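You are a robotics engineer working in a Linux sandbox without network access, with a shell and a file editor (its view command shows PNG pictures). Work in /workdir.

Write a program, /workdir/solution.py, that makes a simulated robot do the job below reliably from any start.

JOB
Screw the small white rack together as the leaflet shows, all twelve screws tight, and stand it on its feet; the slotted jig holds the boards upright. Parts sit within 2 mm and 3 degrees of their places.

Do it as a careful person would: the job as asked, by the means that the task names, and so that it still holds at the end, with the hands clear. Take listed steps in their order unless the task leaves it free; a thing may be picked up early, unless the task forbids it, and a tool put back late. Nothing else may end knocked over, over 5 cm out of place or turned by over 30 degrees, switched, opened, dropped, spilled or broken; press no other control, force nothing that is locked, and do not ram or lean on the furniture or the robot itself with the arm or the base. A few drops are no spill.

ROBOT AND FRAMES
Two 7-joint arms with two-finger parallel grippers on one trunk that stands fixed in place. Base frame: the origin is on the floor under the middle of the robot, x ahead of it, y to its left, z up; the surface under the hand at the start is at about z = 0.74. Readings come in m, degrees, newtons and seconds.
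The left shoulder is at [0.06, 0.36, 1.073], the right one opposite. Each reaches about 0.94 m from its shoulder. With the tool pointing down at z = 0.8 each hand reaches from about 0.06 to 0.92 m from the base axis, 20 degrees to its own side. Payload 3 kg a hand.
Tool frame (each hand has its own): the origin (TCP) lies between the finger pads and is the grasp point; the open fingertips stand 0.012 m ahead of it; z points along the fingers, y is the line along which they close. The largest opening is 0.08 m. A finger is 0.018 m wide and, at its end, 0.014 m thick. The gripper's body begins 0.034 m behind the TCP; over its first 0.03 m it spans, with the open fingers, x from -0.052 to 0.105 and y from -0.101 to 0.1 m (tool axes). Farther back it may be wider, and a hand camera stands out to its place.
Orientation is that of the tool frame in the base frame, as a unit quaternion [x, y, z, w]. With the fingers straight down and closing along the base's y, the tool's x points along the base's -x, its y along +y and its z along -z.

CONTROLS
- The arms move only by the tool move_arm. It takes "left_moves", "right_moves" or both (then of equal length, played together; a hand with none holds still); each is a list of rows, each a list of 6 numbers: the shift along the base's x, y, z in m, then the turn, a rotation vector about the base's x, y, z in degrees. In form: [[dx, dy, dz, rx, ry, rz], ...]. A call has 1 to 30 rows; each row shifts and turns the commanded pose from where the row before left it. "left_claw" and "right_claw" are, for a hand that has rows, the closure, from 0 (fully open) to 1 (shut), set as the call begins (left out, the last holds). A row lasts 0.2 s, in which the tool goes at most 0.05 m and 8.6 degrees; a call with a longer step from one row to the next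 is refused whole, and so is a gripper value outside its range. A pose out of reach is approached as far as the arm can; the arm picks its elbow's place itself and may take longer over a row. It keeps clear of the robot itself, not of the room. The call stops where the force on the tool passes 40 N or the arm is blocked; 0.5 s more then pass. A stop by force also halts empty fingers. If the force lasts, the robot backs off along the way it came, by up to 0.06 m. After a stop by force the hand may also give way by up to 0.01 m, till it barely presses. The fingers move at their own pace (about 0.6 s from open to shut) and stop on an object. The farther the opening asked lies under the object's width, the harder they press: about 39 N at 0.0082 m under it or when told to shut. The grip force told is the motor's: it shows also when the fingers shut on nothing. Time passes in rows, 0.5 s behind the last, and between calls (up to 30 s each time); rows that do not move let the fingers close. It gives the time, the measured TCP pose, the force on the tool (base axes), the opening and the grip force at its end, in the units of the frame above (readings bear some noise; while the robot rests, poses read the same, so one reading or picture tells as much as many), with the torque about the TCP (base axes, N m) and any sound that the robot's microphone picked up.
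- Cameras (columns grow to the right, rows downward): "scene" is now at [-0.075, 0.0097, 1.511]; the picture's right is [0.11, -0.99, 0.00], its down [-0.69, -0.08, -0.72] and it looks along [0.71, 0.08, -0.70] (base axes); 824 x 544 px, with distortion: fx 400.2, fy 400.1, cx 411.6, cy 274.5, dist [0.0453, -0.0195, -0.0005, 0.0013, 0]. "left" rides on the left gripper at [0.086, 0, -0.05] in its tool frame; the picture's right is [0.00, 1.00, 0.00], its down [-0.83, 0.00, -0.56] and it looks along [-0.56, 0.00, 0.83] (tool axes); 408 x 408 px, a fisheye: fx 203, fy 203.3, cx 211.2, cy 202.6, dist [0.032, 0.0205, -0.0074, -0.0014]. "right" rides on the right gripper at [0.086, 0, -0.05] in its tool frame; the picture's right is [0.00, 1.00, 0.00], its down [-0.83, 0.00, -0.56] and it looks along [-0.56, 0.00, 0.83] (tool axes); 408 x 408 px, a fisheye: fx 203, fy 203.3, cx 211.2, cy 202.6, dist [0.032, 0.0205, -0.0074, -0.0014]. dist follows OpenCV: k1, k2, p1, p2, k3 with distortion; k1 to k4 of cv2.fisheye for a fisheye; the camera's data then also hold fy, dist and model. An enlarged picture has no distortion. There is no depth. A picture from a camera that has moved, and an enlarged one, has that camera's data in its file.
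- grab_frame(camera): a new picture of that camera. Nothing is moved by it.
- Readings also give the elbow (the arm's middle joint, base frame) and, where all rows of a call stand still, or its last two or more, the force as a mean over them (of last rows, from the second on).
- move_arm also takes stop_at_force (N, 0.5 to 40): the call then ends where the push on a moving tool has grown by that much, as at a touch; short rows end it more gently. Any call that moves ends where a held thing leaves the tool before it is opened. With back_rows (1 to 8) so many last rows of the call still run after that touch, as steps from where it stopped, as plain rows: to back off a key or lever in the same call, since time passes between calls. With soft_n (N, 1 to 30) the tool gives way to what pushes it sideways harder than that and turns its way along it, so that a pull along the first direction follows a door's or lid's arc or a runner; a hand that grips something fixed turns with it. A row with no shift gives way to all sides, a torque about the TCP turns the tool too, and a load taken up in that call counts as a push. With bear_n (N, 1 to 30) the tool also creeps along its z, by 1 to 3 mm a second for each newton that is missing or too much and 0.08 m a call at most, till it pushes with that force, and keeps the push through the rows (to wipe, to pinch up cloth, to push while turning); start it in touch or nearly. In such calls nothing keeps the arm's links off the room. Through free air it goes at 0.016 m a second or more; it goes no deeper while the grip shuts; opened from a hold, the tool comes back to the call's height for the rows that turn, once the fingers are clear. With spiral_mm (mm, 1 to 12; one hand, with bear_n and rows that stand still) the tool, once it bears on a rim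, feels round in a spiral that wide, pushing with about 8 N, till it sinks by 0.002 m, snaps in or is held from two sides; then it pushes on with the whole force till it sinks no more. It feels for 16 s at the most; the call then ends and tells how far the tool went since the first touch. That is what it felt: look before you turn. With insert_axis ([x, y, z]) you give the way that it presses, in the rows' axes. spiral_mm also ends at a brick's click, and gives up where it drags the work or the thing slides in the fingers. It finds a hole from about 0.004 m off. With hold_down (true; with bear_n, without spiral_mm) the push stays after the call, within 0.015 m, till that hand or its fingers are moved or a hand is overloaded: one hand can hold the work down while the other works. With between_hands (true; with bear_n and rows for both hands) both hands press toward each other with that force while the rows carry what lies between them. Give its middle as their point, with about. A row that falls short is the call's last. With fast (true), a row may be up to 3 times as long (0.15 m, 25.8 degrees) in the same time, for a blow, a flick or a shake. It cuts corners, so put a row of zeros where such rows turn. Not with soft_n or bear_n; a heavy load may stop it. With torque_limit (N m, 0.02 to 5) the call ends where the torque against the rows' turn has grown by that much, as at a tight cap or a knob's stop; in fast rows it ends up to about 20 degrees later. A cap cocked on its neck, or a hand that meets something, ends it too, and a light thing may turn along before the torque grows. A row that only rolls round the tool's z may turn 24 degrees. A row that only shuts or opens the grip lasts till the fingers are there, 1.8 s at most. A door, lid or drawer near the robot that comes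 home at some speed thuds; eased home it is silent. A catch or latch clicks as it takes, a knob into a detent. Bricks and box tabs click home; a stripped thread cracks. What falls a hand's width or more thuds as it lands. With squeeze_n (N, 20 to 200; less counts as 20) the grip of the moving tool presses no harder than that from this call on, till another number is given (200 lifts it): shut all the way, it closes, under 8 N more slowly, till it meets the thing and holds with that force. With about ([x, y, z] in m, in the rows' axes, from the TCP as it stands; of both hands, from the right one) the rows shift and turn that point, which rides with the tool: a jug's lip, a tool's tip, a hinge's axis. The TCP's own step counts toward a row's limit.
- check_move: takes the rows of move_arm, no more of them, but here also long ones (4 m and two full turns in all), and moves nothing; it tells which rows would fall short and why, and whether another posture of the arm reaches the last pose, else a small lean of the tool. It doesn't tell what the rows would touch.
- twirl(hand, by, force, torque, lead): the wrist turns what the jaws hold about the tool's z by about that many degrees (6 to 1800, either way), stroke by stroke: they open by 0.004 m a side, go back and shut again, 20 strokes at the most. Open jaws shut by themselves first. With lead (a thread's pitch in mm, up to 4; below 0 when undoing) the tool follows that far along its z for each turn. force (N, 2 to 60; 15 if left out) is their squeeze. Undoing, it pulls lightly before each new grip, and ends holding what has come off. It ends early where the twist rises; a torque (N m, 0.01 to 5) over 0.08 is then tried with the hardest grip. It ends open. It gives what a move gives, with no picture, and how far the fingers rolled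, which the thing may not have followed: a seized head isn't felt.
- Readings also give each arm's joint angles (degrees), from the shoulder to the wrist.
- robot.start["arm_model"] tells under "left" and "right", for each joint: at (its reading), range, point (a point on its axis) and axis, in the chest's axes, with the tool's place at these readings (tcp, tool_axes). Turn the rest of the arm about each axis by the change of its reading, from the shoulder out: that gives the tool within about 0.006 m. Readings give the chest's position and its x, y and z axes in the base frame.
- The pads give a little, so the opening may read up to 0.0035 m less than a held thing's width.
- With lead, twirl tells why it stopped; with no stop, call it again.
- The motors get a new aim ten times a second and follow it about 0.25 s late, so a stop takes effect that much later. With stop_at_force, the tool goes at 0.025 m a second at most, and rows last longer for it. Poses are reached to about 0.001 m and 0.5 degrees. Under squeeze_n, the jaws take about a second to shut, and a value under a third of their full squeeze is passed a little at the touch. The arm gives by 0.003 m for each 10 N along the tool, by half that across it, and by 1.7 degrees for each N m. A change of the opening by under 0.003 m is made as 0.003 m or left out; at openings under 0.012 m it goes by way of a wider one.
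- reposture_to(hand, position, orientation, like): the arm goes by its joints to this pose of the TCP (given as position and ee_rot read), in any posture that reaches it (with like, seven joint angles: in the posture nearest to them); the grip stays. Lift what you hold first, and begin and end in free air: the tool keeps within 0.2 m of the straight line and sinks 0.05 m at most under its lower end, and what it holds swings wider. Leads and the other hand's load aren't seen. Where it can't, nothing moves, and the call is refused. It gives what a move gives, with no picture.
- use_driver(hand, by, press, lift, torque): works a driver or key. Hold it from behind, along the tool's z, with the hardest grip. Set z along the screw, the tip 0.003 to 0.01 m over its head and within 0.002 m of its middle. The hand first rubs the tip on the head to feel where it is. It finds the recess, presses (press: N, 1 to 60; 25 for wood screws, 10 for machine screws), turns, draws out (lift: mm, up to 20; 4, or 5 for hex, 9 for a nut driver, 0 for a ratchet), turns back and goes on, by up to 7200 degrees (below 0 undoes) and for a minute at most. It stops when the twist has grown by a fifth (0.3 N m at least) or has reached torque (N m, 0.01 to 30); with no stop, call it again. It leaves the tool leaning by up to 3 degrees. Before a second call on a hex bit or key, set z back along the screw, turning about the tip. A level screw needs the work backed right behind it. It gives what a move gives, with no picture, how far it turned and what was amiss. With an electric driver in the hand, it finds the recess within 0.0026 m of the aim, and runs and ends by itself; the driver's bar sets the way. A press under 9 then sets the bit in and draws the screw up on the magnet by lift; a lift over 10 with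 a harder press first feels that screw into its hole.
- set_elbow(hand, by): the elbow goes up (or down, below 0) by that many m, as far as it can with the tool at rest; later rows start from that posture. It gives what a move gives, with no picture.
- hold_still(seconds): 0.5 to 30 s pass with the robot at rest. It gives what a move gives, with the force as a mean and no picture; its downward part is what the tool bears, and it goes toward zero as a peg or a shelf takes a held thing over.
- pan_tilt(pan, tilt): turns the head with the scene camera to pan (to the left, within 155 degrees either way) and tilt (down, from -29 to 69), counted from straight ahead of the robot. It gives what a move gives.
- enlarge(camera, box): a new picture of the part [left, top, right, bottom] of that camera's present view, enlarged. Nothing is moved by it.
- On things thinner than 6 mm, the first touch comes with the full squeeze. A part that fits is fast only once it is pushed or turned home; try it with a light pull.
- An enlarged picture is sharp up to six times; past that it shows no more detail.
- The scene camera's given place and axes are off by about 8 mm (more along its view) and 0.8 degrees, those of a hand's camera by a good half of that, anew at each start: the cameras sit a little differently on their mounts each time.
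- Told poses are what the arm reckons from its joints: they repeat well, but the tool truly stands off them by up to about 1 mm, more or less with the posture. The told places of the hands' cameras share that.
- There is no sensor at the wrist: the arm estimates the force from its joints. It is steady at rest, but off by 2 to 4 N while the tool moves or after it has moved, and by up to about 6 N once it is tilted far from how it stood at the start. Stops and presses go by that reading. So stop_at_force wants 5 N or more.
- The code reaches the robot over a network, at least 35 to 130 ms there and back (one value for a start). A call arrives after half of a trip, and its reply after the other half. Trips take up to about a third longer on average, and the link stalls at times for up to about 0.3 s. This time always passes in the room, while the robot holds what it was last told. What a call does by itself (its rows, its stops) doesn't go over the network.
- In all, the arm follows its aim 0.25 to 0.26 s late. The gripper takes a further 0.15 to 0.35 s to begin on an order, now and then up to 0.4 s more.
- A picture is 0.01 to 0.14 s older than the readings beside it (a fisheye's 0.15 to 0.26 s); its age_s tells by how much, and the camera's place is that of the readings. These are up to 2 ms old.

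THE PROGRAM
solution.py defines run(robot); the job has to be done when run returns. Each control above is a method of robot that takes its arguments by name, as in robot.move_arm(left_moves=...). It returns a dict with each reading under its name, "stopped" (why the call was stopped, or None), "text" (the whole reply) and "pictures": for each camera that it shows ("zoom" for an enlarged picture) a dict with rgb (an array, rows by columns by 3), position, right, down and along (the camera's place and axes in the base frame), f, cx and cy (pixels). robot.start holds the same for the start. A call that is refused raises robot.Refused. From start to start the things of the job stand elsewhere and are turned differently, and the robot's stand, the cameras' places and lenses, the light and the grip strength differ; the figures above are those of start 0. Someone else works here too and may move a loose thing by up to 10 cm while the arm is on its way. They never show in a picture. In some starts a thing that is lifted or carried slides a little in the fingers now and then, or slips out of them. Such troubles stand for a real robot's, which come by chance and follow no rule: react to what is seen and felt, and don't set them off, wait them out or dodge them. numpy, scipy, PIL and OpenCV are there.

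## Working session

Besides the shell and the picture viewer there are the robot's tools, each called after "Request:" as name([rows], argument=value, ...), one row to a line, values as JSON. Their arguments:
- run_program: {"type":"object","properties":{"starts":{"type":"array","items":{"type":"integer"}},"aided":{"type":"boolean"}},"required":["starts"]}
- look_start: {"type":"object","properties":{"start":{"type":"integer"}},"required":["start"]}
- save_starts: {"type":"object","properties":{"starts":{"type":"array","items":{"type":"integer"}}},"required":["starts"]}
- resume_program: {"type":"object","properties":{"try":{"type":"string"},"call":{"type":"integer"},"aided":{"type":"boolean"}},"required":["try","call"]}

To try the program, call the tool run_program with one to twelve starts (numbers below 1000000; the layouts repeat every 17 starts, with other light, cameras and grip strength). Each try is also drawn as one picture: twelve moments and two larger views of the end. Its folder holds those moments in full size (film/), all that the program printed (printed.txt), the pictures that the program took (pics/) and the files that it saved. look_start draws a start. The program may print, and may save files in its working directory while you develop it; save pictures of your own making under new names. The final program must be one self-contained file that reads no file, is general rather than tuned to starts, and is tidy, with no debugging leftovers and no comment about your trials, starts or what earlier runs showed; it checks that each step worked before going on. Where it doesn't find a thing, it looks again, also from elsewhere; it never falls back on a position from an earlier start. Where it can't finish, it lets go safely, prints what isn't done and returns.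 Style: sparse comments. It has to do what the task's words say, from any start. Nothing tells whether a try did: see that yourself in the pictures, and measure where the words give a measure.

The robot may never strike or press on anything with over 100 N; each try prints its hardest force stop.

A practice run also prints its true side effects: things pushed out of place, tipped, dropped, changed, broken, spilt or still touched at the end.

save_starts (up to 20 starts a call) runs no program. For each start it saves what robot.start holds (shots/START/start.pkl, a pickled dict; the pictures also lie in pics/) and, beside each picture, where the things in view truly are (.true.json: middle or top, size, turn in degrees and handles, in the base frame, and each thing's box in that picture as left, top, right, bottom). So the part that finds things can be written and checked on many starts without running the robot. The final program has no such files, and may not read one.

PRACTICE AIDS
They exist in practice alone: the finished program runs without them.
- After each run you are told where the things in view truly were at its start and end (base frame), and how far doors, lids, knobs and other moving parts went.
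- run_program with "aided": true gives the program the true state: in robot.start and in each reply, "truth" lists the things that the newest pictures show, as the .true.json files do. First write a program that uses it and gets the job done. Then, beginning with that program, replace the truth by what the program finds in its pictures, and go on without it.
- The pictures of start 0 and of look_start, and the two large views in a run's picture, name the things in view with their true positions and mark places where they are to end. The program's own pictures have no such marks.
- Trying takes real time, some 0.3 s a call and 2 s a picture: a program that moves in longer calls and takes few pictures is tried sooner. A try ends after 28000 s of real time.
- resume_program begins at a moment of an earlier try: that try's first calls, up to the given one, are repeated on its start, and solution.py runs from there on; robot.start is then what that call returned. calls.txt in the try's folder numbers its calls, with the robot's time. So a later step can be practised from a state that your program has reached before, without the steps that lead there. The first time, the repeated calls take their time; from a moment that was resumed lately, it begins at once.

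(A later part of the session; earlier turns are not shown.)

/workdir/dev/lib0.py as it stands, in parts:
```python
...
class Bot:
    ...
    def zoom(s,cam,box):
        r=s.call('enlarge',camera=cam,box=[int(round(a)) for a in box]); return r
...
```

Request:
run_program(starts=[115,116,117,118,119,120,121,122,123,124,125,126])

```text
start 115: the program ran to its end; ended at 1938 s after 1408 calls; force stops 0; side effects: none; picture: runs/059_start115/film.png
truly, at the start (base frame, m): small ladder frame middle [0.695, 0.0, 0.747], turned -90.0 degrees; small shelf board middle [0.793, 0.463, 0.795], turned -1.0 degrees; small shelf board middle [0.792, 0.413, 0.795], turned -1.0 degrees; small shelf board middle [0.79, 0.363, 0.795], turned -1.0 degrees; small ladder frame middle [0.788, 0.256, 0.765], turned -1.0 degrees; slotted jig middle [0.847, 0.024, 0.76], turned -88.0 degrees; electric cross screwdriver middle [0.872, -0.256, 0.901], turned -90.0 degrees; cross screwdriver middle [0.874, -0.345, 0.843], turned -90.0 degrees; shelf board insert middle [0.79, 0.338, 0.755], turned -91.0 degrees; screw holder middle [0.78, -0.3, 0.775], turned -90.0 degrees; way bar (green end pushed in: it drives in; red: o middle [0.867, -0.256, 0.85], slid to 0.005 (shut -0.005, open 0.005)
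truly, at the end (base frame, m): small ladder frame middle [0.674, -0.089, 0.895], turned 90.0 degrees; small shelf board middle [0.674, 0.003, 0.975], turned 90.0 degrees; small shelf board middle [0.674, 0.003, 0.875], turned 90.0 degrees; small shelf board middle [0.674, 0.003, 0.775], turned 90.0 degrees; small ladder frame middle [0.674, 0.095, 0.895], turned 96.0 degrees; desk fan middle [0.35, -0.865, 1.149], turned -180.0 degrees
truly, parts that move: way bar (green end pushed in: it drives in; red: o slides from -5 (shut) to 5 (open) mm: 5 at the start, 5 to 5 on the way, 5 at the end; electric cross screwdriver shaft turns from 0 (shut) to 360 (open) degrees: -0.1 at the start, -39782.5 to -0.1 on the way, -39782.5 at the end
980 s: the screw does not go home; trying again
1190 s: the second frame slipped from the left hand; trying again
1821 s: the hole is not where it was; trying again
The rack is screwed together and stands on its feet.

start 116: the program ran to its end; ended at 1784 s after 1360 calls; force stops 0; side effects: none; picture: runs/059_start116/film.png
truly, at the start (base frame, m): small ladder frame middle [0.645, 0.05, 0.747], turned -90.0 degrees; small shelf board middle [0.758, 0.499, 0.795], turned 1.0 degrees; small shelf board middle [0.759, 0.449, 0.795], turned 1.0 degrees; small shelf board middle [0.759, 0.399, 0.795], turned 1.0 degrees; small ladder frame middle [0.726, 0.299, 0.765], turned 177.0 degrees; black screw middle [0.66, -0.137, 0.743], turned -113.0 degrees; slotted jig middle [0.789, 0.045, 0.76], turned -88.0 degrees; shelf board insert middle [0.76, 0.374, 0.755], turned -89.0 degrees; screw holder middle [0.73, -0.25, 0.775], turned -90.0 degrees; electric cross screwdriver middle [0.822, -0.206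, 0.901], turned -90.0 degrees; cross screwdriver middle [0.824, -0.295, 0.843], turned -90.0 degrees; way bar (green end pushed in: it drives in; red: o middle [0.817, -0.206, 0.85], slid to 0.005 (shut -0.005, open 0.005)
truly, at the end (base frame, m): small ladder frame middle [0.62, -0.047, 0.895], turned 90.0 degrees; small shelf board middle [0.621, 0.045, 0.975], turned 90.0 degrees; small shelf board middle [0.621, 0.045, 0.875], turned 90.0 degrees; small shelf board middle [0.621, 0.045, 0.775], turned 90.0 degrees; small ladder frame middle [0.622, 0.137, 0.895], turned 35.0 degrees; black screw middle [0.593, -0.039, 0.875], turned -180.0 degrees; black screw middle [0.593, -0.039, 0.975], turned -177.0 degrees; desk fan speed dial middle [0.3, -0.745, 0.997], turned to 0.0 degrees (shut 0.0, open 120.0); desk fan vanes middle [0.3, -0.773, 1.215], turned to 0.0 degrees (shut 0.0, open 180.0); desk fan middle [0.3, -0.815, 1.149], turned -180.0 degrees
truly, parts that move: way bar (green end pushed in: it drives in; red: o slides from -5 (shut) to 5 (open) mm: 5 at the start, 5 to 5 on the way, 5 at the end; desk fan speed dial turns from 0 (shut) to 120 (open) degrees: 0 at the start, 0 to 0 on the way, 0 at the end; electric cross screwdriver shaft turns from 0 (shut) to 360 (open) degrees: -0.1 at the start, -32559.7 to -0.1 on the way, -32559.7 at the end; desk fan vanes turns from 0 (shut) to 180 (open) degrees: 0 at the start, 0 to 0 on the way, 0 at the end
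755 s: the screw has rolled; trying again
The rack is screwed together and stands on its feet.

start 117: the program ran to its end; ended at 1793 s after 1336 calls; force stops 0; side effects: none; picture: runs/059_start117/film.png
truly, at the start (base frame, m): small ladder frame middle [0.645, 0.0, 0.747], turned -90.0 degrees; small shelf board middle [0.718, 0.454, 0.795], turned 2.0 degrees; small shelf board middle [0.72, 0.404, 0.795], turned 2.0 degrees; small shelf board middle [0.722, 0.354, 0.795], turned 2.0 degrees; small ladder frame middle [0.727, 0.247, 0.765], turned 2.0 degrees; black screw middle [0.586, -0.185, 0.743], turned 117.0 degrees; black screw middle [0.625, -0.179, 0.743], turned -170.0 degrees; desk fan speed dial middle [0.3, -0.795, 0.997], turned to 0.0 degrees (shut 0.0, open 120.0); desk fan middle [0.3, -0.865, 1.149], turned -180.0 degrees; top white chest drawer middle [0.1, -0.795, 0.81], slid to 0.0 (shut 0.0, open 0.343); shelf board insert middle [0.723, 0.329, 0.755], turned -88.0 degrees; slotted jig middle [0.8, -0.028, 0.76], turned -88.0 degrees
truly, at the end (base frame, m): small ladder frame middle [0.622, -0.097, 0.895], turned 89.0 degrees; small shelf board middle [0.622, -0.005, 0.975], turned 90.0 degrees; small shelf board middle [0.622, -0.005, 0.875], turned 90.0 degrees; small shelf board middle [0.622, -0.005, 0.775], turned 90.0 degrees; small ladder frame middle [0.622, 0.087, 0.895], turned 100.0 degrees; black screw middle [0.65, -0.089, 0.775], turned -179.0 degrees; black screw middle [0.594, -0.089, 0.775], turned -180.0 degrees; desk fan speed dial middle [0.3, -0.795, 0.997], turned to 0.0 degrees (shut 0.0, open 120.0); desk fan middle [0.3, -0.865, 1.149], turned -180.0 degrees
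truly, parts that move: desk fan speed dial turns from 0 (shut) to 120 (open) degrees: 0 at the start, 0 to 0 on the way, 0 at the end; top white chest drawer slides from 0 (shut) to 343 (open) mm: 0 at the start, 0 to 0 on the way, 0 at the end; way bar (green end pushed in: it drives in; red: o slides from -5 (shut) to 5 (open) mm: 5 at the start, 5 to 5 on the way, 5 at the end; electric cross screwdriver shaft turns from 0 (shut) to 360 (open) degrees: -0.1 at the start, -32925.8 to -0.1 on the way, -32924.5 at the end
1613 s: the hole is not where it was; trying again
The rack is screwed together and stands on its feet.

start 118: the program ran to its end; ended at 1791 s after 1349 calls; force stops 1, the hardest at 40 N; side effects: none; picture: runs/059_start118/film.png
truly, at the start (base frame, m): small ladder frame middle [0.597, -0.078, 0.747], turned -92.0 degrees; small shelf board middle [0.736, 0.413, 0.795], turned -2.0 degrees; small shelf board middle [0.734, 0.363, 0.795], turned -2.0 degrees; small shelf board middle [0.733, 0.313, 0.795], turned -2.0 degrees; small ladder frame middle [0.75, 0.189, 0.765], turned 171.0 degrees; black screw middle [0.591, -0.468, 0.743], turned 136.0 degrees; electric cross screwdriver middle [0.822, -0.306, 0.901], turned -90.0 degrees; cross screwdriver middle [0.824, -0.395, 0.843], turned -90.0 degrees; way bar (green end pushed in: it drives in; red: o middle [0.817, -0.306, 0.85], slid to 0.005 (shut -0.005, open 0.005); screw holder middle [0.73, -0.35, 0.775], turned -90.0 degrees; slotted jig middle [0.782, -0.052, 0.76], turned -93.0 degrees; shelf board insert middle [0.732, 0.288, 0.755], turned -92.0 degrees
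truly, at the end (base frame, m): small ladder frame middle [0.621, -0.14, 0.895], turned 89.0 degrees; small shelf board middle [0.621, -0.048, 0.975], turned 90.0 degrees; small shelf board middle [0.622, -0.048, 0.875], turned 90.0 degrees; small shelf board middle [0.622, -0.048, 0.775], turned 90.0 degrees; small ladder frame middle [0.622, 0.044, 0.895], turned 126.0 degrees; black screw middle [0.593, -0.132, 0.875], turned -180.0 degrees; electric cross screwdriver middle [0.815, -0.308, 0.901], turned -88.0 degrees; cross screwdriver middle [0.818, -0.396, 0.843], turned -89.0 degrees; screw holder middle [0.725, -0.356, 0.775], turned -88.0 degrees
truly, parts that move: way bar (green end pushed in: it drives in; red: o slides from -5 (shut) to 5 (open) mm: 5 at the start, 5 to 5 on the way, 5 at the end; electric cross screwdriver shaft turns from 0 (shut) to 360 (open) degrees: -0.1 at the start, -32685.3 to -0.1 on the way, -32685.3 at the end
95 s: the frames do not look like a pair; trying again
243 s: the screw has rolled; trying again
The rack is screwed together and stands on its feet.

start 119: the program ran to its end; ended at 1848 s after 1280 calls; force stops 0; side effects: none; picture: runs/059_start119/film.png
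truly, at the start (base frame, m): small ladder frame middle [0.645, 0.1, 0.747], turned -90.0 degrees; small shelf board middle [0.732, 0.559, 0.795], turned 3.0 degrees; small shelf board middle [0.735, 0.509, 0.795], turned 3.0 degrees; small shelf board middle [0.738, 0.459, 0.795], turned 3.0 degrees; small ladder frame middle [0.725, 0.346, 0.765], turned 174.0 degrees; electric cross screwdriver middle [0.822, -0.156, 0.901], turned -90.0 degrees; cross screwdriver middle [0.824, -0.245, 0.843], turned -90.0 degrees; slotted jig middle [0.81, 0.103, 0.76], turned -85.0 degrees; screw holder middle [0.73, -0.2, 0.775], turned -90.0 degrees; way bar (green end pushed in: it drives in; red: o middle [0.817, -0.156, 0.85], slid to 0.005 (shut -0.005, open 0.005); shelf board insert middle [0.74, 0.434, 0.755], turned -87.0 degrees
truly, at the end (base frame, m): small ladder frame middle [0.622, 0.006, 0.895], turned 91.0 degrees; small shelf board middle [0.622, 0.098, 0.975], turned 90.0 degrees; small shelf board middle [0.622, 0.098, 0.875], turned 90.0 degrees; small shelf board middle [0.622, 0.098, 0.775], turned 90.0 degrees; small ladder frame middle [0.622, 0.19, 0.895], turned 86.0 degrees; black screw middle [0.594, 0.015, 0.975], turned -179.0 degrees; desk fan speed dial middle [0.3, -0.695, 0.997], turned to 0.0 degrees (shut 0.0, open 120.0); desk fan middle [0.3, -0.765, 1.149], turned -180.0 degrees
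truly, parts that move: way bar (green end pushed in: it drives in; red: o slides from -5 (shut) to 5 (open) mm: 5 at the start, 5 to 5 on the way, 5 at the end; desk fan speed dial turns from 0 (shut) to 120 (open) degrees: 0 at the start, 0 to 0 on the way, 0 at the end; electric cross screwdriver shaft turns from 0 (shut) to 360 (open) degrees: -0.1 at the start, -33096.4 to -0.1 on the way, -33096.4 at the end
729 s: the screw has rolled; trying again
The rack is screwed together and stands on its feet.

start 120: the program ran to its end; ended at 2081 s after 1547 calls; force stops 0; side effects: none; picture: runs/059_start120/film.png
truly, at the start (base frame, m): small ladder frame middle [0.645, 0.0, 0.747], turned -90.0 degrees; small shelf board middle [0.75, 0.464, 0.795], turned -4.0 degrees; small shelf board middle [0.746, 0.415, 0.795], turned -4.0 degrees; small shelf board middle [0.743, 0.365, 0.795], turned -4.0 degrees; small ladder frame middle [0.735, 0.258, 0.765], turned -4.0 degrees; black screw middle [0.646, -0.18, 0.743], turned 124.0 degrees; black screw middle [0.73, -0.198, 0.746], turned 111.0 degrees; black screw middle [0.697, -0.19, 0.743], turned -104.0 degrees; electric cross screwdriver middle [0.822, -0.256, 0.901], turned -90.0 degrees; cross screwdriver middle [0.824, -0.345, 0.843], turned -90.0 degrees; slotted jig middle [0.787, 0.015, 0.76], turned -91.0 degrees; way bar (green end pushed in: it drives in; red: o middle [0.817, -0.256, 0.85], slid to 0.005 (shut -0.005, open 0.005); screw holder middle [0.73, -0.3, 0.775], turned -90.0 degrees; electric cross screwdriver shaft middle [0.823, -0.255, 0.797], turned to -0.1 degrees (shut 0.0, open 360.0); shelf board insert middle [0.741, 0.34, 0.755], turned -94.0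 degrees
truly, at the end (base frame, m): small ladder frame middle [0.623, -0.092, 0.895], turned 91.0 degrees; small shelf board middle [0.623, 0.001, 0.975], turned 90.0 degrees; small shelf board middle [0.623, 0.0, 0.875], turned 90.0 degrees; small shelf board middle [0.623, 0.0, 0.775], turned 90.0 degrees; small ladder frame middle [0.623, 0.092, 0.895], turned 89.0 degrees; black screw middle [0.651, 0.084, 0.975], turned 180.0 degrees; black screw middle [0.595, -0.084, 0.775], turned -1.0 degrees; black screw middle [0.65, -0.084, 0.775], turned 180.0 degrees; desk fan speed dial middle [0.3, -0.795, 0.997], turned to 0.0 degrees (shut 0.0, open 120.0); desk fan middle [0.3, -0.865, 1.149], turned -180.0 degrees
truly, parts that move: way bar (green end pushed in: it drives in; red: o slides from -5 (shut) to 5 (open) mm: 5 at the start, 5 to 5 on the way, 5 at the end; electric cross screwdriver shaft turns from 0 (shut) to 360 (open) degrees: -0.1 at the start, -32659.5 to -0.1 on the way, -32658.3 at the end; desk fan speed dial turns from 0 (shut) to 120 (open) degrees: 0 at the start, 0 to 0 on the way, 0 at the end
197 s: the screw has rolled; trying again
317 s: the fingers missed the screw; trying again
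691 s: the screw is not where it was; trying again
1394 s: the screw has rolled; trying again
1652 s: the fingers missed the screw; trying again
The rack is screwed together and stands on its feet.

start 121: the program ran to its end; ended at 2196 s after 1674 calls; force stops 1, the hardest at 40 N; side effects: none; picture: runs/059_start121/film.png
truly, at the start (base frame, m): small ladder frame middle [0.695, 0.1, 0.747], turned -90.0 degrees; small shelf board middle [0.804, 0.564, 0.795], turned -6.0 degrees; small shelf board middle [0.799, 0.514, 0.795], turned -6.0 degrees; small shelf board middle [0.793, 0.464, 0.795], turned -6.0 degrees; small ladder frame middle [0.782, 0.358, 0.765], turned -6.0 degrees; electric cross screwdriver middle [0.872, -0.156, 0.901], turned -90.0 degrees; cross screwdriver middle [0.874, -0.245, 0.843], turned -90.0 degrees; way bar (green end pushed in: it drives in; red: o middle [0.867, -0.156, 0.85], slid to 0.005 (shut -0.005, open 0.005); screw holder middle [0.78, -0.2, 0.775], turned -90.0 degrees; shelf board insert middle [0.79, 0.44, 0.755], turned -96.0 degrees; slotted jig middle [0.851, 0.105, 0.76], turned -87.0 degrees
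truly, at the end (base frame, m): small ladder frame middle [0.675, 0.002, 0.895], turned 91.0 degrees; small shelf board middle [0.675, 0.094, 0.975], turned 90.0 degrees; small shelf board middle [0.674, 0.094, 0.875], turned 90.0 degrees; small shelf board middle [0.674, 0.094, 0.775], turned 90.0 degrees; small ladder frame middle [0.674, 0.186, 0.895], turned 83.0 degrees; desk fan speed dial middle [0.35, -0.695, 0.997], turned to 0.0 degrees (shut 0.0, open 120.0); desk fan middle [0.35, -0.765, 1.149], turned -180.0 degrees; top white chest drawer middle [0.15, -0.695, 0.81], slid to 0.0 (shut 0.0, open 0.343)
truly, parts that move: way bar (green end pushed in: it drives in; red: o slides from -5 (shut) to 5 (open) mm: 5 at the start, 5 to 5 on the way, 5 at the end; desk fan speed dial turns from 0 (shut) to 120 (open) degrees: 0 at the start, 0 to 0 on the way, 0 at the end; top white chest drawer slides from 0 (shut) to 343 (open) mm: 0 at the start, 0 to 0 on the way, 0 at the end; electric cross screwdriver shaft turns from 0 (shut) to 360 (open) degrees: -0.1 at the start, -40525.8 to -0.1 on the way, -40525.8 at the end
222 s: the screw has rolled; trying again
574 s: the screw is not where it was; trying again
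1049 s: the bit does not find the recess; trying again
1192 s: the screw does not go home; trying again
1566 s: the screw has rolled; trying again
1624 s: the screw has rolled; trying again
1834 s: the screw has rolled; trying again
The rack is screwed together and stands on its feet.

start 122: the program ran to its end; ended at 2275 s after 1610 calls; force stops 1, the hardest at 40 N; side effects: none; picture: runs/059_start122/film.png
truly, at the start (base frame, m): small ladder frame middle [0.645, -0.05, 0.747], turned -90.0 degrees; small shelf board middle [0.717, 0.403, 0.795], turned 0.0 degrees; small shelf board middle [0.717, 0.353, 0.795], turned 0.0 degrees; small shelf board middle [0.717, 0.303, 0.795], turned 0.0 degrees; small ladder frame middle [0.716, 0.196, 0.765], turned 0.0 degrees; electric cross screwdriver middle [0.822, -0.306, 0.901], turned -90.0 degrees; cross screwdriver middle [0.824, -0.395, 0.843], turned -90.0 degrees; screw holder middle [0.73, -0.35, 0.775], turned -90.0 degrees
truly, at the end (base frame, m): small ladder frame middle [0.622, -0.142, 0.895], turned 124.0 degrees; small shelf board middle [0.623, -0.05, 0.975], turned 90.0 degrees; small shelf board middle [0.622, -0.05, 0.875], turned 90.0 degrees; small shelf board middle [0.623, -0.05, 0.775], turned 90.0 degrees; small ladder frame middle [0.623, 0.042, 0.895], turned 9.0 degrees
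truly, parts that move: way bar (green end pushed in: it drives in; red: o slides from -5 (shut) to 5 (open) mm: 5 at the start, 5 to 5 on the way, 5 at the end; electric cross screwdriver shaft turns from 0 (shut) to 360 (open) degrees: -0.1 at the start, -41117.9 to -0.1 on the way, -41117.9 at the end
597 s: the fingers missed the screw; trying again
1816 s: stopped in row 5 (right hand): the force on the tool changed by as much as was asked; the commanded pose now lies on the row's line, as far along as the tool got; trying again
2076 s: the screw does not go home; trying again
2234 s: the rack is not where it was; trying again
The rack is screwed together and stands on its feet.

start 123: the program ran to its end; ended at 1806 s after 1342 calls; force stops 0; side effects: none; picture: runs/059_start123/film.png
truly, at the start (base frame, m): small ladder frame middle [0.695, 0.0, 0.747], turned -90.0 degrees; small shelf board middle [0.802, 0.468, 0.795], turned -3.0 degrees; small shelf board middle [0.799, 0.418, 0.795], turned -3.0 degrees; small shelf board middle [0.796, 0.368, 0.795], turned -3.0 degrees; small ladder frame middle [0.79, 0.261, 0.765], turned -3.0 degrees; black screw middle [0.635, -0.403, 0.743], turned 162.0 degrees; electric cross screwdriver middle [0.872, -0.256, 0.901], turned -90.0 degrees; cross screwdriver middle [0.874, -0.345, 0.843], turned -90.0 degrees; slotted jig middle [0.843, 0.027, 0.76], turned -89.0 degrees; way bar (green end pushed in: it drives in; red: o middle [0.867, -0.256, 0.85], slid to 0.005 (shut -0.005, open 0.005); screw holder middle [0.78, -0.3, 0.775], turned -90.0 degrees; shelf board insert middle [0.795, 0.343, 0.755], turned -93.0 degrees
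truly, at the end (base frame, m): small ladder frame middle [0.671, -0.089, 0.895], turned 91.0 degrees; small shelf board middle [0.671, 0.003, 0.975], turned 90.0 degrees; small shelf board middle [0.671, 0.003, 0.875], turned 90.0 degrees; small shelf board middle [0.671, 0.003, 0.775], turned 90.0 degrees; small ladder frame middle [0.671, 0.095, 0.895], turned 79.0 degrees; black screw middle [0.699, 0.087, 0.975], turned -180.0 degrees; desk fan middle [0.35, -0.865, 1.149], turned -180.0 degrees
truly, parts that move: way bar (green end pushed in: it drives in; red: o slides from -5 (shut) to 5 (open) mm: 5 at the start, 5 to 5 on the way, 5 at the end; electric cross screwdriver shaft turns from 0 (shut) to 360 (open) degrees: -0.1 at the start, -39063.5 to -0.1 on the way, -39063.5 at the end
849 s: the screw does not go home; trying again
1686 s: the hole is not where it was; trying again
The rack is screwed together and stands on its feet.

start 124: the program ran to its end; ended at 1949 s after 1476 calls; force stops 0; side effects: none; picture: runs/059_start124/film.png
truly, at the start (base frame, m): small ladder frame middle [0.695, 0.05, 0.747], turned -90.0 degrees; small shelf board middle [0.782, 0.514, 0.795], turned -2.0 degrees; small shelf board middle [0.78, 0.464, 0.795], turned -2.0 degrees; small shelf board middle [0.778, 0.414, 0.795], turned -2.0 degrees; small ladder frame middle [0.774, 0.307, 0.765], turned -2.0 degrees; electric cross screwdriver middle [0.872, -0.206, 0.901], turned -90.0 degrees; way bar (green end pushed in: it drives in; red: o middle [0.867, -0.206, 0.85], slid to 0.005 (shut -0.005, open 0.005); screw holder middle [0.78, -0.25, 0.775], turned -90.0 degrees; cross screwdriver middle [0.874, -0.295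, 0.843], turned -90.0 degrees; slotted jig middle [0.853, 0.042, 0.76], turned -85.0 degrees
truly, at the end (base frame, m): small ladder frame middle [0.671, -0.042, 0.895], turned 90.0 degrees; small shelf board middle [0.671, 0.05, 0.975], turned 90.0 degrees; small shelf board middle [0.671, 0.05, 0.875], turned 90.0 degrees; small shelf board middle [0.671, 0.049, 0.775], turned 90.0 degrees; small ladder frame middle [0.671, 0.142, 0.895], turned 106.0 degrees; desk fan speed dial middle [0.35, -0.745, 0.997], turned to 0.0 degrees (shut 0.0, open 120.0); desk fan vanes middle [0.35, -0.773, 1.215], turned to 0.0 degrees (shut 0.0, open 180.0); desk fan middle [0.35, -0.815, 1.149], turned -180.0 degrees
truly, parts that move: way bar (green end pushed in: it drives in; red: o slides from -5 (shut) to 5 (open) mm: 5 at the start, 5 to 5 on the way, 5 at the end; desk fan speed dial turns from 0 (shut) to 120 (open) degrees: 0 at the start, 0 to 0 on the way, 0 at the end; electric cross screwdriver shaft turns from 0 (shut) to 360 (open) degrees: -0.1 at the start, -32472.4 to -0.1 on the way, -32472.4 at the end; desk fan vanes turns from 0 (shut) to 180 (open) degrees: 0 at the start, 0 to 0 on the way, 0 at the end
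99 s: the first frame slipped from the left hand; trying again
761 s: the board slipped from the left hand; trying again
994 s: the screw has rolled; trying again
1407 s: the screw has rolled; trying again
1439 s: the screw has rolled; trying again
1474 s: the screw has rolled; trying again
The rack is screwed together and stands on its feet.

start 125: the program ran to its end; ended at 4093 s after 2812 calls; force stops 0; side effects: none; picture: runs/059_start125/film.png
truly, at the start (base frame, m): small ladder frame middle [0.672, 0.048, 0.747], turned -90.0 degrees; small shelf board middle [0.767, 0.519, 0.795], turned 4.0 degrees; small shelf board middle [0.771, 0.47, 0.795], turned 4.0 degrees; small shelf board middle [0.774, 0.42, 0.795], turned 4.0 degrees; small ladder frame middle [0.781, 0.313, 0.765], turned 4.0 degrees; black screw middle [0.627, -0.35, 0.743], turned 177.0 degrees; black screw middle [0.67, -0.146, 0.743], turned -65.0 degrees; slotted jig middle [0.851, 0.052, 0.76], turned -86.0 degrees; shelf board insert middle [0.775, 0.395, 0.755], turned -86.0 degrees; desk fan speed dial middle [0.35, -0.745, 0.997], turned to 0.0 degrees (shut 0.0, open 120.0); screw holder middle [0.78, -0.25, 0.775], turned -90.0 degrees; cross screwdriver middle [0.874, -0.295, 0.843], turned -90.0 degrees
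truly, at the end (base frame, m): small ladder frame middle [0.66, 0.051, 0.747], turned -90.0 degrees; small shelf board middle [0.66, -0.029, 0.839], turned 90.0 degrees; small shelf board middle [0.66, 0.071, 0.839], turned 90.0 degrees; small shelf board middle [0.66, 0.171, 0.839], turned 88.0 degrees; small ladder frame middle [0.661, 0.051, 0.931], turned -90.0 degrees; black screw middle [0.633, -0.241, 0.754], turned 53.0 degrees; black screw middle [0.689, 0.071, 0.936], turned -36.0 degrees; black screw middle [0.633, 0.071, 0.936], turned 42.0 degrees; black screw middle [0.634, 0.171, 0.938], turned 9.0 degrees; black screw middle [0.688, 0.071, 0.755], turned -110.0 degrees; black screw middle [0.632, -0.029, 0.936], turned 28.0 degrees; desk fan speed dial middle [0.35, -0.745, 0.997], turned to 0.0 degrees (shut 0.0, open 120.0); desk fan vanes middle [0.35, -0.773, 1.215], turned to 0.0 degrees (shut 0.0, open 180.0); desk fan middle [0.35, -0.815, 1.149], turned -180.0 degrees
truly, parts that move: desk fan speed dial turns from 0 (shut) to 120 (open) degrees: 0 at the start, 0 to 0 on the way, 0 at the end; desk fan vanes turns from 0 (shut) to 180 (open) degrees: 0 at the start, 0 to 0 on the way, 0 at the end; way bar (green end pushed in: it drives in; red: o slides from -5 (shut) to 5 (open) mm: 5 at the start, 5 to 5 on the way, 5 at the end; electric cross screwdriver shaft turns from 0 (shut) to 360 (open) degrees: -0.1 at the start, -16488.5 to -0.1 on the way, -16488.5 at the end
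164 s: there is no room for the screw on the holder; trying again
356 s: the fingers missed the screw; trying again
956 s: the screw has rolled; trying again
1391 s: the screw has rolled; trying again
1392 s: the screw is not where it was; trying again
1540 s: stopped in row 28 (right hand): the arm was blocked; the commanded pose is now the measured one; trying again
1967 s: no screw is within reach; trying again
2142 s: no screw is within reach; trying again
2314 s: no screw is within reach; trying again
2484 s: no screw is within reach; trying again
2660 s: no screw is within reach; trying again
2830 s: no screw is within reach; trying again
3000 s: no screw is within reach; trying again
3172 s: no screw is within reach; trying again
3347 s: no screw is within reach; trying again
3523 s: no screw is within reach; trying again
3698 s: no screw is within reach; trying again
3869 s: no screw is within reach; trying again
4076 s: the screw has rolled; trying again
Stopped: the screw has rolled. Not done: screw that down; stand the rack on its feet; put the screw holder back; see that the rack stands

start 126: the program ran to its end; ended at 1943 s after 1358 calls; force stops 0; side effects: none; picture: runs/059_start126/film.png
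truly, at the start (base frame, m): small ladder frame middle [0.722, 0.014, 0.747], turned 79.0 degrees; small shelf board middle [0.842, 0.465, 0.795], turned -2.0 degrees; small shelf board middle [0.84, 0.415, 0.795], turned -2.0 degrees; small shelf board middle [0.838, 0.365, 0.795], turned -2.0 degrees; small ladder frame middle [0.876, 0.261, 0.765], turned -177.0 degrees; black screw middle [0.681, -0.185, 0.743], turned -136.0 degrees; shelf board insert middle [0.838, 0.34, 0.755], turned -92.0 degrees; slotted jig middle [0.89, 0.005, 0.76], turned -89.0 degrees
truly, at the end (base frame, m): small ladder frame middle [0.721, 0.001, 0.939], turned 93.0 degrees; small shelf board middle [0.716, 0.104, 0.833], turned -87.0 degrees; small shelf board middle [0.721, 0.005, 0.833], turned 96.0 degrees; small shelf board middle [0.727, -0.097, 0.833], turned 93.0 degrees; small ladder frame middle [0.72, 0.018, 0.925], turned 93.0 degrees; black screw middle [0.701, -0.04, 0.783], turned -12.0 degrees; desk fan speed dial middle [0.4, -0.795, 0.997], turned to 0.0 degrees (shut 0.0, open 120.0); desk fan middle [0.4, -0.865, 1.149], turned -180.0 degrees
truly, parts that move: desk fan speed dial turns from 0 (shut) to 120 (open) degrees: 0 at the start, 0 to 0 on the way, 0 at the end; desk fan vanes turns from 0 (shut) to 180 (open) degrees: 0 at the start, 0 to 0 on the way, 0 at the end; way bar (green end pushed in: it drives in; red: o slides from -5 (shut) to 5 (open) mm: 5 at the start, 5 to 5 on the way, 5 at the end; electric cross screwdriver shaft turns from 0 (shut) to 360 (open) degrees: -0.1 at the start, -21.1 to -0.1 on the way, -21.1 at the end
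672 s: the hole is not where it was; trying again
757 s: the hole is not where it was; trying again
843 s: the hole is not where it was; trying again
933 s: the hole is not where it was; trying again
1076 s: the hole is not where it was; trying again
1167 s: the hole is not where it was; trying again
1252 s: the hole is not where it was; trying again
1336 s: the hole is not where it was; trying again
1434 s: the hole is not where it was; trying again
1534 s: the hole is not where it was; trying again
1618 s: the hole is not where it was; trying again
1717 s: the hole is not where it was; trying again
1829 s: the hole is not where it was; trying again
Stopped: the hole is not where it was. Not done: screw it down; turn the rack over and put the jig back; lay the second frame on the boards; screw that down; stand the rack on its feet; put the screw holder back; see that the rack stands
```

View /workdir/runs/059_start126/film.png

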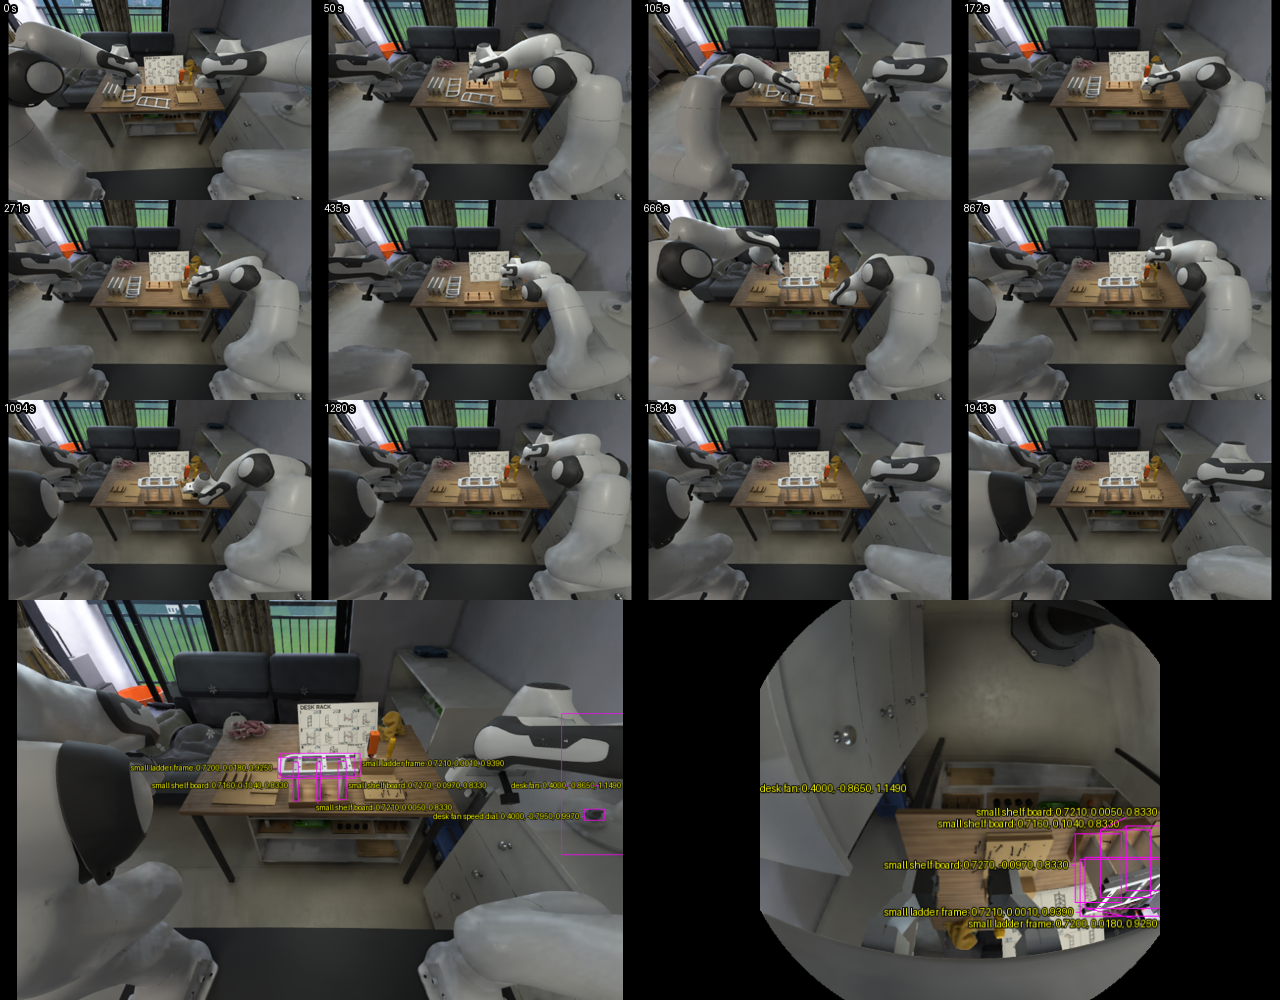

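View /workdir/runs/059_start125/film.png

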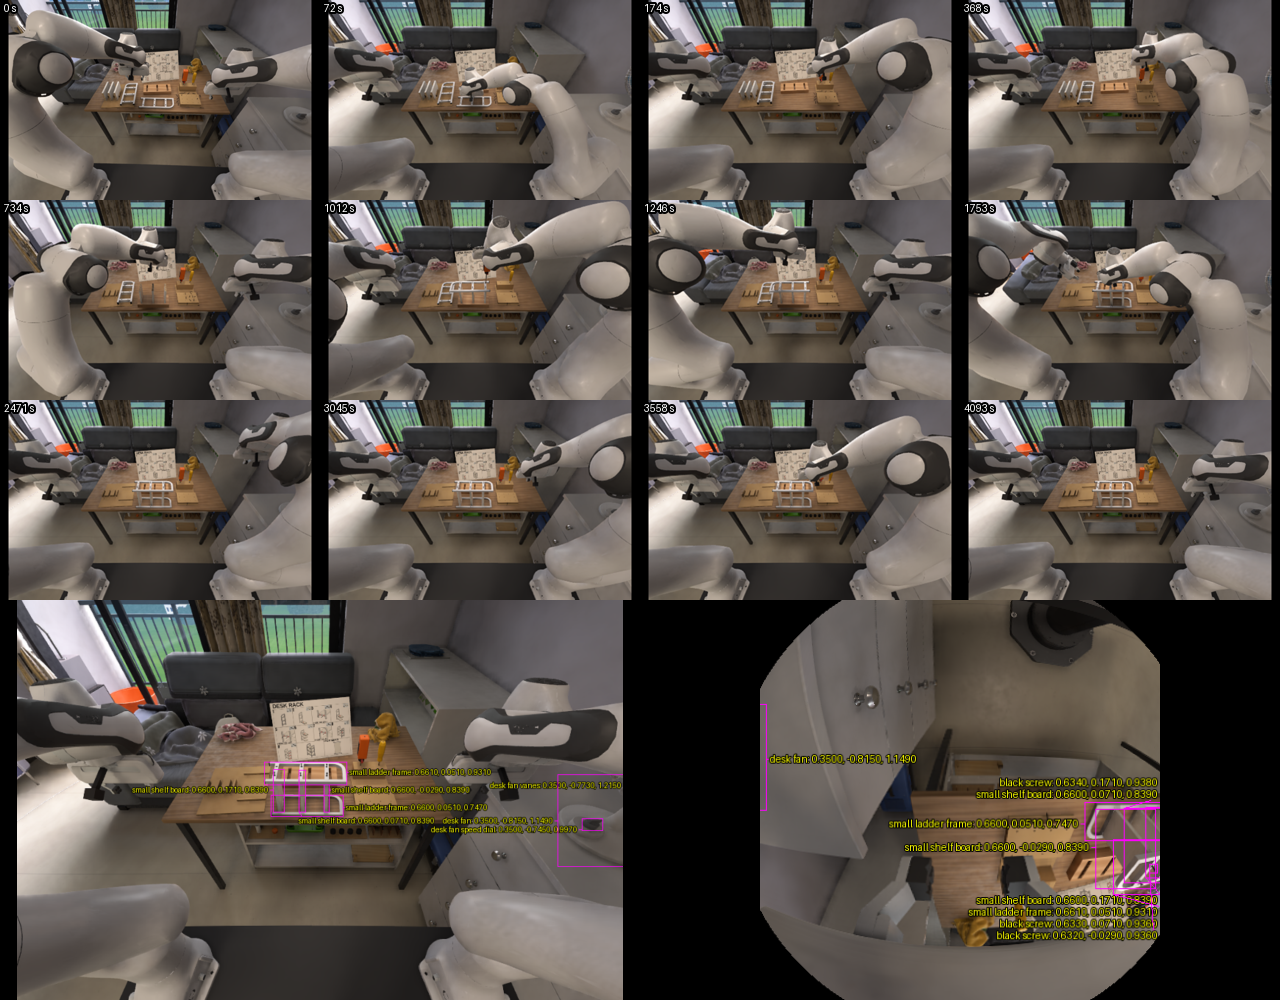

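```bash
cd /workdir && cp solution.py /tmp/solution_059.py && cp -r src /tmp/src_059 && ls runs/059_start126 runs/059_start126/pics | head -40; ls runs/059_start126/pics | wc -l; head -5 runs/059_start126/calls.txt | cut -c1-300; cat dev/off.py; cat dev/mont.py
```

```text
runs/059_start126:
calls.txt
film
film.png
pics
printed.txt
solution.py

runs/059_start126/pics:
000_left.json
000_left.png
000_right.json
000_right.png
000_scene.json
000_scene.png
002_scene.json
002_scene.png
005_zoom.json
005_zoom.png
006_zoom.json
006_zoom.png
009_zoom.json
009_zoom.png
011_zoom.json
011_zoom.png
013_zoom.json
013_zoom.png
017_zoom.json
017_zoom.png
019_zoom.json
019_zoom.png
023_zoom.json
023_zoom.png
025_zoom.json
025_zoom.png
028_zoom.json
028_zoom.png
030_zoom.json
030_zoom.png
036_zoom.json
1154
1 1.1 s pan_tilt
2 1.2 s grab_frame
3 4.5 s move_arm
4 5.7 s move_arm
5 5.8 s enlarge
import sys,glob,json,pickle,time,os
src=''.join(open(f).read() for f in sorted(glob.glob('/workdir/src/[a-y]_*.py')))
open('/tmp/built.py','w').write(src); exec(compile(src,'/tmp/built.py','exec'))
np.set_printoptions(precision=4,suppress=True,linewidth=170)
def pic(f):
    z=json.load(open(f[:-4]+'.json')); z['rgb']=cv2.imread(f)[:,:,::-1].copy(); return z
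def load(f,mount=None): return View(pic(f),mount)
def bgr(log,gain=1): return np.clip((np.exp(log)-12)*gain,0,255).astype(np.uint8)[:,:,::-1].copy()
def tile(ims,cols,out='/tmp/a.png',sc=1):
    ims=[cv2.cvtColor(i,cv2.COLOR_GRAY2BGR) if i.ndim==2 else i for i in ims]
    if sc!=1: ims=[cv2.resize(i,None,fx=sc,fy=sc,interpolation=cv2.INTER_AREA if sc<1 else cv2.INTER_CUBIC) for i in ims]
    H=max(i.shape[0] for i in ims); W=max(i.shape[1] for i in ims); M=np.zeros((-(-len(ims)//cols)*H,cols*W,3),np.uint8)
    for k,i in enumerate(ims): M[k//cols*H:k//cols*H+i.shape[0],k%cols*W:k%cols*W+i.shape[1]]=i
    cv2.imwrite(out,M)
def truth(layout):
    T={}
    for c in('scene','left','right'):
        for t in json.load(open(f'/workdir/shots/{layout}/pics/000_{c}.true.json'))['things']: T[(t['name'],tuple(t['centre']))]=t
    return list(T.values())
def draw(im,v,segs,col=(0,255,0)):
    for s in segs:
        a,b=v.project(np.array(s[:2]))*8
        if max(abs(a).max(),abs(b).max())<1e6: cv2.line(im,tuple(int(x) for x in a),tuple(int(x) for x in b),col,1,cv2.LINE_AA,3)
    return im
exec(open('/workdir/dev/rec.py').read())
class _Dummy:
    start={}; Refused=Exception
def ck(f): return restore(_Dummy(),open(f,'rb').read())
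def runviews(run,keep=lambda l:True):
    """[(log entry, View)] of a run folder"""
    L=pickle.load(open(f'{run}/log.pkl','rb')); fs=sorted(glob.glob(f'{run}/pics/*zoom.png'),key=lambda f:int(os.path.basename(f).split('_')[0]))
    fs=fs[-len(L):] if len(fs)>len(L) else fs; out=[]
    for l,f in zip(L,fs):
        if not keep(l): continue
        if l['cam']=='scene': v=load(f); v.pose=v.pose@Pose(**l['mount'])
        else: v=load(f,Pose(**l['mount']))
        l['file']=f; out.append((l,v))
    return out
import sys,cv2,numpy as np
out=sys.argv[1]; cols=int(sys.argv[2]); sc=float(sys.argv[3])
ims=[]
for f in sys.argv[4:]:
    im=cv2.imread(f); im=cv2.resize(im,None,fx=sc,fy=sc,interpolation=cv2.INTER_CUBIC if sc>1 else cv2.INTER_AREA)
    cv2.putText(im,f.split('/')[-1][:-4],(3,14),0,.5,(0,255,255),1); ims.append(im)
H=max(i.shape[0] for i in ims); W=max(i.shape[1] for i in ims)
rows=(len(ims)+cols-1)//cols
M=np.zeros((rows*H,cols*W,3),np.uint8)
for k,i in enumerate(ims): M[k//cols*H:k//cols*H+i.shape[0],k%cols*W:k%cols*W+i.shape[1]]=i
cv2.imwrite(out,M)
```

```bash
cd /workdir/runs/059_start126 && awk '$2>560 && $2<660' calls.txt | awk '{printf "%s:%s:%s ", $1,$2,substr($4,1,3)}'; echo; awk '$2>80 && $2<125' calls.txt | awk '{printf "%s:%s:%s ", $1,$2,substr($4,1,3)}'; cat pics/005_zoom.json | head -c 600; ls film
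```

```text
391:561.7:mov 392:566.4:rep 393:568.1:mov 394:568.3:enl 395:568.4:enl 396:568.5:enl 397:571.1:mov 398:571.2:enl 399:571.3:enl 400:571.5:enl 401:573.6:mov 402:573.8:enl 403:573.9:enl 404:574.0:enl 405:575.1:mov 406:576.4:mov 407:577.6:mov 408:578.8:mov 409:583.3:mov 410:583.5:enl 411:583.6:enl 412:583.7:enl 413:585.4:mov 414:585.6:enl 415:586.9:mov 416:587.0:enl 417:588.2:mov 418:588.4:enl 419:589.6:mov 420:590.9:mov 421:592.1:mov 422:593.6:mov 423:594.5:set 424:597.5:mov 425:597.6:enl 426:597.7:enl 427:597.9:enl 428:601.0:mov 429:601.1:enl 430:601.3:enl 431:601.4:enl 432:602.5:mov 433:603.7:mov 434:604.9:mov 435:606.3:mov 436:606.5:enl 437:606.6:enl 438:606.7:enl 439:608.0:mov 440:608.2:enl 441:609.4:mov 442:609.5:enl 443:610.8:mov 444:610.9:enl 445:612.3:mov 446:614.3:mov 447:616.3:mov 448:617.7:mov 449:618.6:set 450:621.7:mov 451:621.8:enl 452:621.9:enl 453:622.1:enl 454:625.2:mov 455:625.3:enl 456:625.5:enl 457:625.6:enl 458:626.7:mov 459:627.9:mov 460:629.1:mov 461:630.5:mov 462:630.6:enl 463:630.8:enl 464:630.9:enl 465:632.3:mov 466:632.4:enl 467:633.6:mov 468:633.7:enl 469:634.9:mov 470:635.0:enl 471:636.3:mov 472:637.5:mov 473:639.0:mov 474:639.9:set 475:642.9:mov 476:643.1:enl 477:643.2:enl 478:643.3:enl 479:646.5:mov 480:649.5:mov 481:650.8:mov 482:650.9:enl 483:653.0:mov 484:653.1:enl 485:654.4:mov 486:655.9:mov 487:657.3:mov 488:658.5:mov 
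63:81.5:mov 64:81.6:enl 65:81.9:enl 66:82.0:enl 67:85.8:set 68:90.3:mov 69:90.5:enl 70:90.6:enl 71:90.8:enl 72:92.5:mov 73:92.6:enl 74:94.7:mov 75:94.8:enl 76:94.9:enl 77:95.0:enl 78:96.8:mov 79:96.9:enl 80:97.0:enl 81:99.5:mov 82:99.6:enl 83:99.7:enl 84:99.8:enl 85:101.2:mov 86:101.3:enl 87:101.4:enl 88:104.9:mov 89:105.1:enl 90:105.2:enl 91:105.3:enl 92:106.5:mov 93:107.8:mov 94:109.0:mov 95:110.2:mov 96:111.4:set 97:115.2:mov 98:116.2:mov 99:117.7:mov 100:119.3:mov 101:120.1:mov 102:121.4:set {"position": [-0.0754, -0.0002, 1.5097], "right": [-0.0006, -1.0, -0.0001], "down": [-0.7065, 0.0005, -0.7077], "along": [0.7077, -0.0003, -0.7065], "f": 922.4, "cx": 696.8, "cy": 302.6, "age_s": 0.05}00_0s.png
01_50s.png
02_105s.png
03_172s.png
04_271s.png
05_435s.png
06_666s.png
07_867s.png
08_1094s.png
09_1280s.png
10_1584s.png
11_1943s.png
```

```bash
cd /workdir/runs/059_start126/pics && ls | grep png | awk -F_ '$1>=392 && $1<=440' | tr '\n' ' '; python3 /workdir/dev/mont.py /tmp/a.png 3 0.8 398_zoom.png 399_zoom.png 400_zoom.png 402_zoom.png 403_zoom.png 404_zoom.png 410_zoom.png 411_zoom.png 412_zoom.png 425_zoom.png 426_zoom.png 427_zoom.png
```

```text
392_zoom.png 394_zoom.png 398_zoom.png 399_zoom.png 405_zoom.png 406_zoom.png 407_zoom.png 409_zoom.png 411_zoom.png 420_zoom.png 421_zoom.png 422_zoom.png 424_zoom.png 428_zoom.png 429_zoom.png 436_zoom.png 437_zoom.png 438_zoom.png 440_zoom.png [ WARN:0@0.019] global loadsave.cpp:275 findDecoder imread_('400_zoom.png'): can't open/read file: check file path/integrity
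Traceback (most recent call last):
  File "/workdir/dev/mont.py", line 5, in <module>
    im=cv2.imread(f); im=cv2.resize(im,None,fx=sc,fy=sc,interpolation=cv2.INTER_CUBIC if sc>1 else cv2.INTER_AREA)
                         ~~~~~~~~~~^^^^^^^^^^^^^^^^^^^^^^^^^^^^^^^^^^^^^^^^^^^^^^^^^^^^^^^^^^^^^^^^^^^^^^^^^^^^^^^
cv2.error: OpenCV(4.12.0) /io/opencv/modules/imgproc/src/resize.cpp:4208: error: (-215:Assertion failed) !ssize.empty() in function 'resize'
```

View /tmp/a.png

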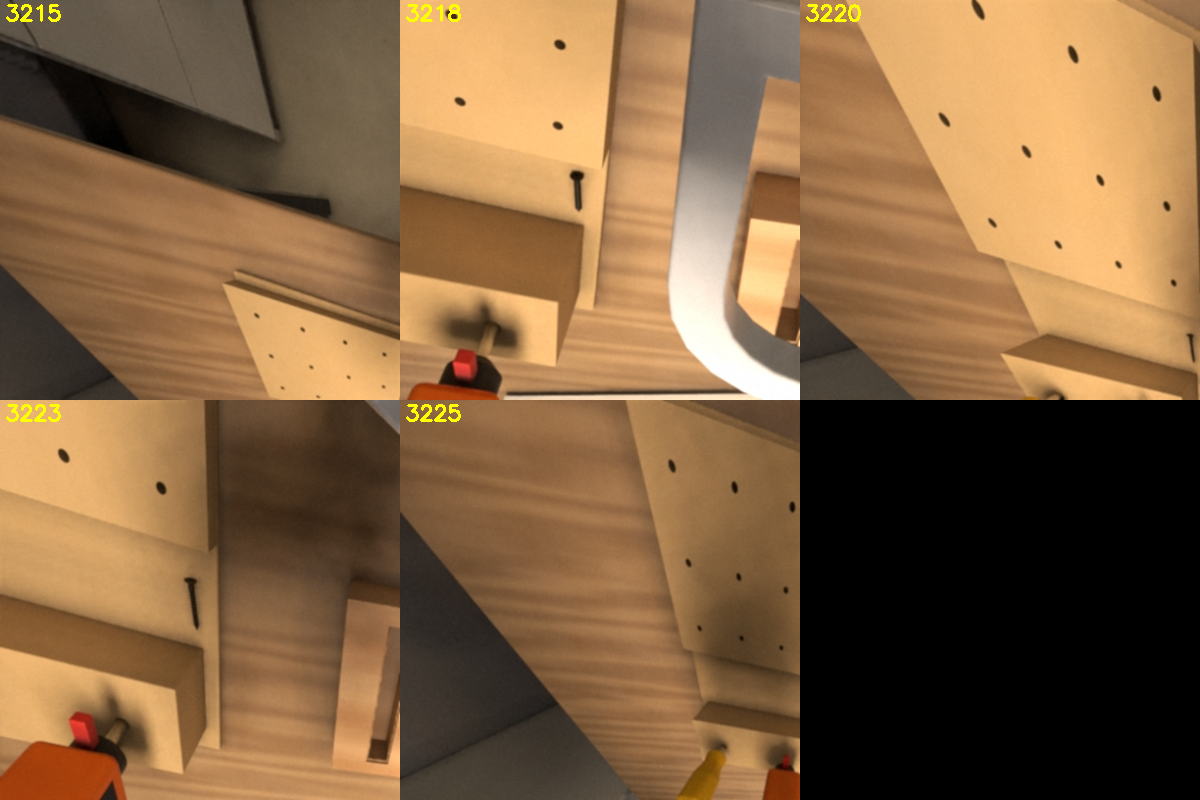

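```bash
cat > /workdir/dev/pc.py <<'EOT'
import sys,glob,os,cv2,numpy as np
def files(run):
    cs=[l.split() for l in open(f'{run}/calls.txt')]
    en=[(int(c[0]),float(c[1])) for c in cs if len(c)>3 and c[3].startswith('enlarge')]
    fs=sorted(glob.glob(f'{run}/pics/*zoom.png'),key=lambda f:int(os.path.basename(f).split('_')[0]))
    return {n:(t,f) for (n,t),f in zip(en,fs)},len(en),len(fs)
if __name__=='__main__':
    F,a,b=files(sys.argv[1]); print(a,b); cols=int(sys.argv[2]); sc=float(sys.argv[3]); ims=[]
    for n in map(int,sys.argv[4:]):
        im=cv2.imread(F[n][1]); im=cv2.resize(im,None,fx=sc,fy=sc,interpolation=cv2.INTER_CUBIC if sc>1 else cv2.INTER_AREA)
        cv2.putText(im,f'{n} {F[n][0]:.0f}s',(3,14),0,.5,(0,255,255),1); ims.append(im)
    H=max(i.shape[0] for i in ims); W=max(i.shape[1] for i in ims); M=np.zeros((-(-len(ims)//cols)*H,cols*W,3),np.uint8)
    for k,i in enumerate(ims): M[k//cols*H:k//cols*H+i.shape[0],k%cols*W:k%cols*W+i.shape[1]]=i
    cv2.imwrite('/tmp/a.png',M)
EOT
cd /workdir; python3 dev/pc.py runs/059_start126 3 0.8 398 399 400 402 403 404 410 411 412 425 426 427
```

```text
573 573
```

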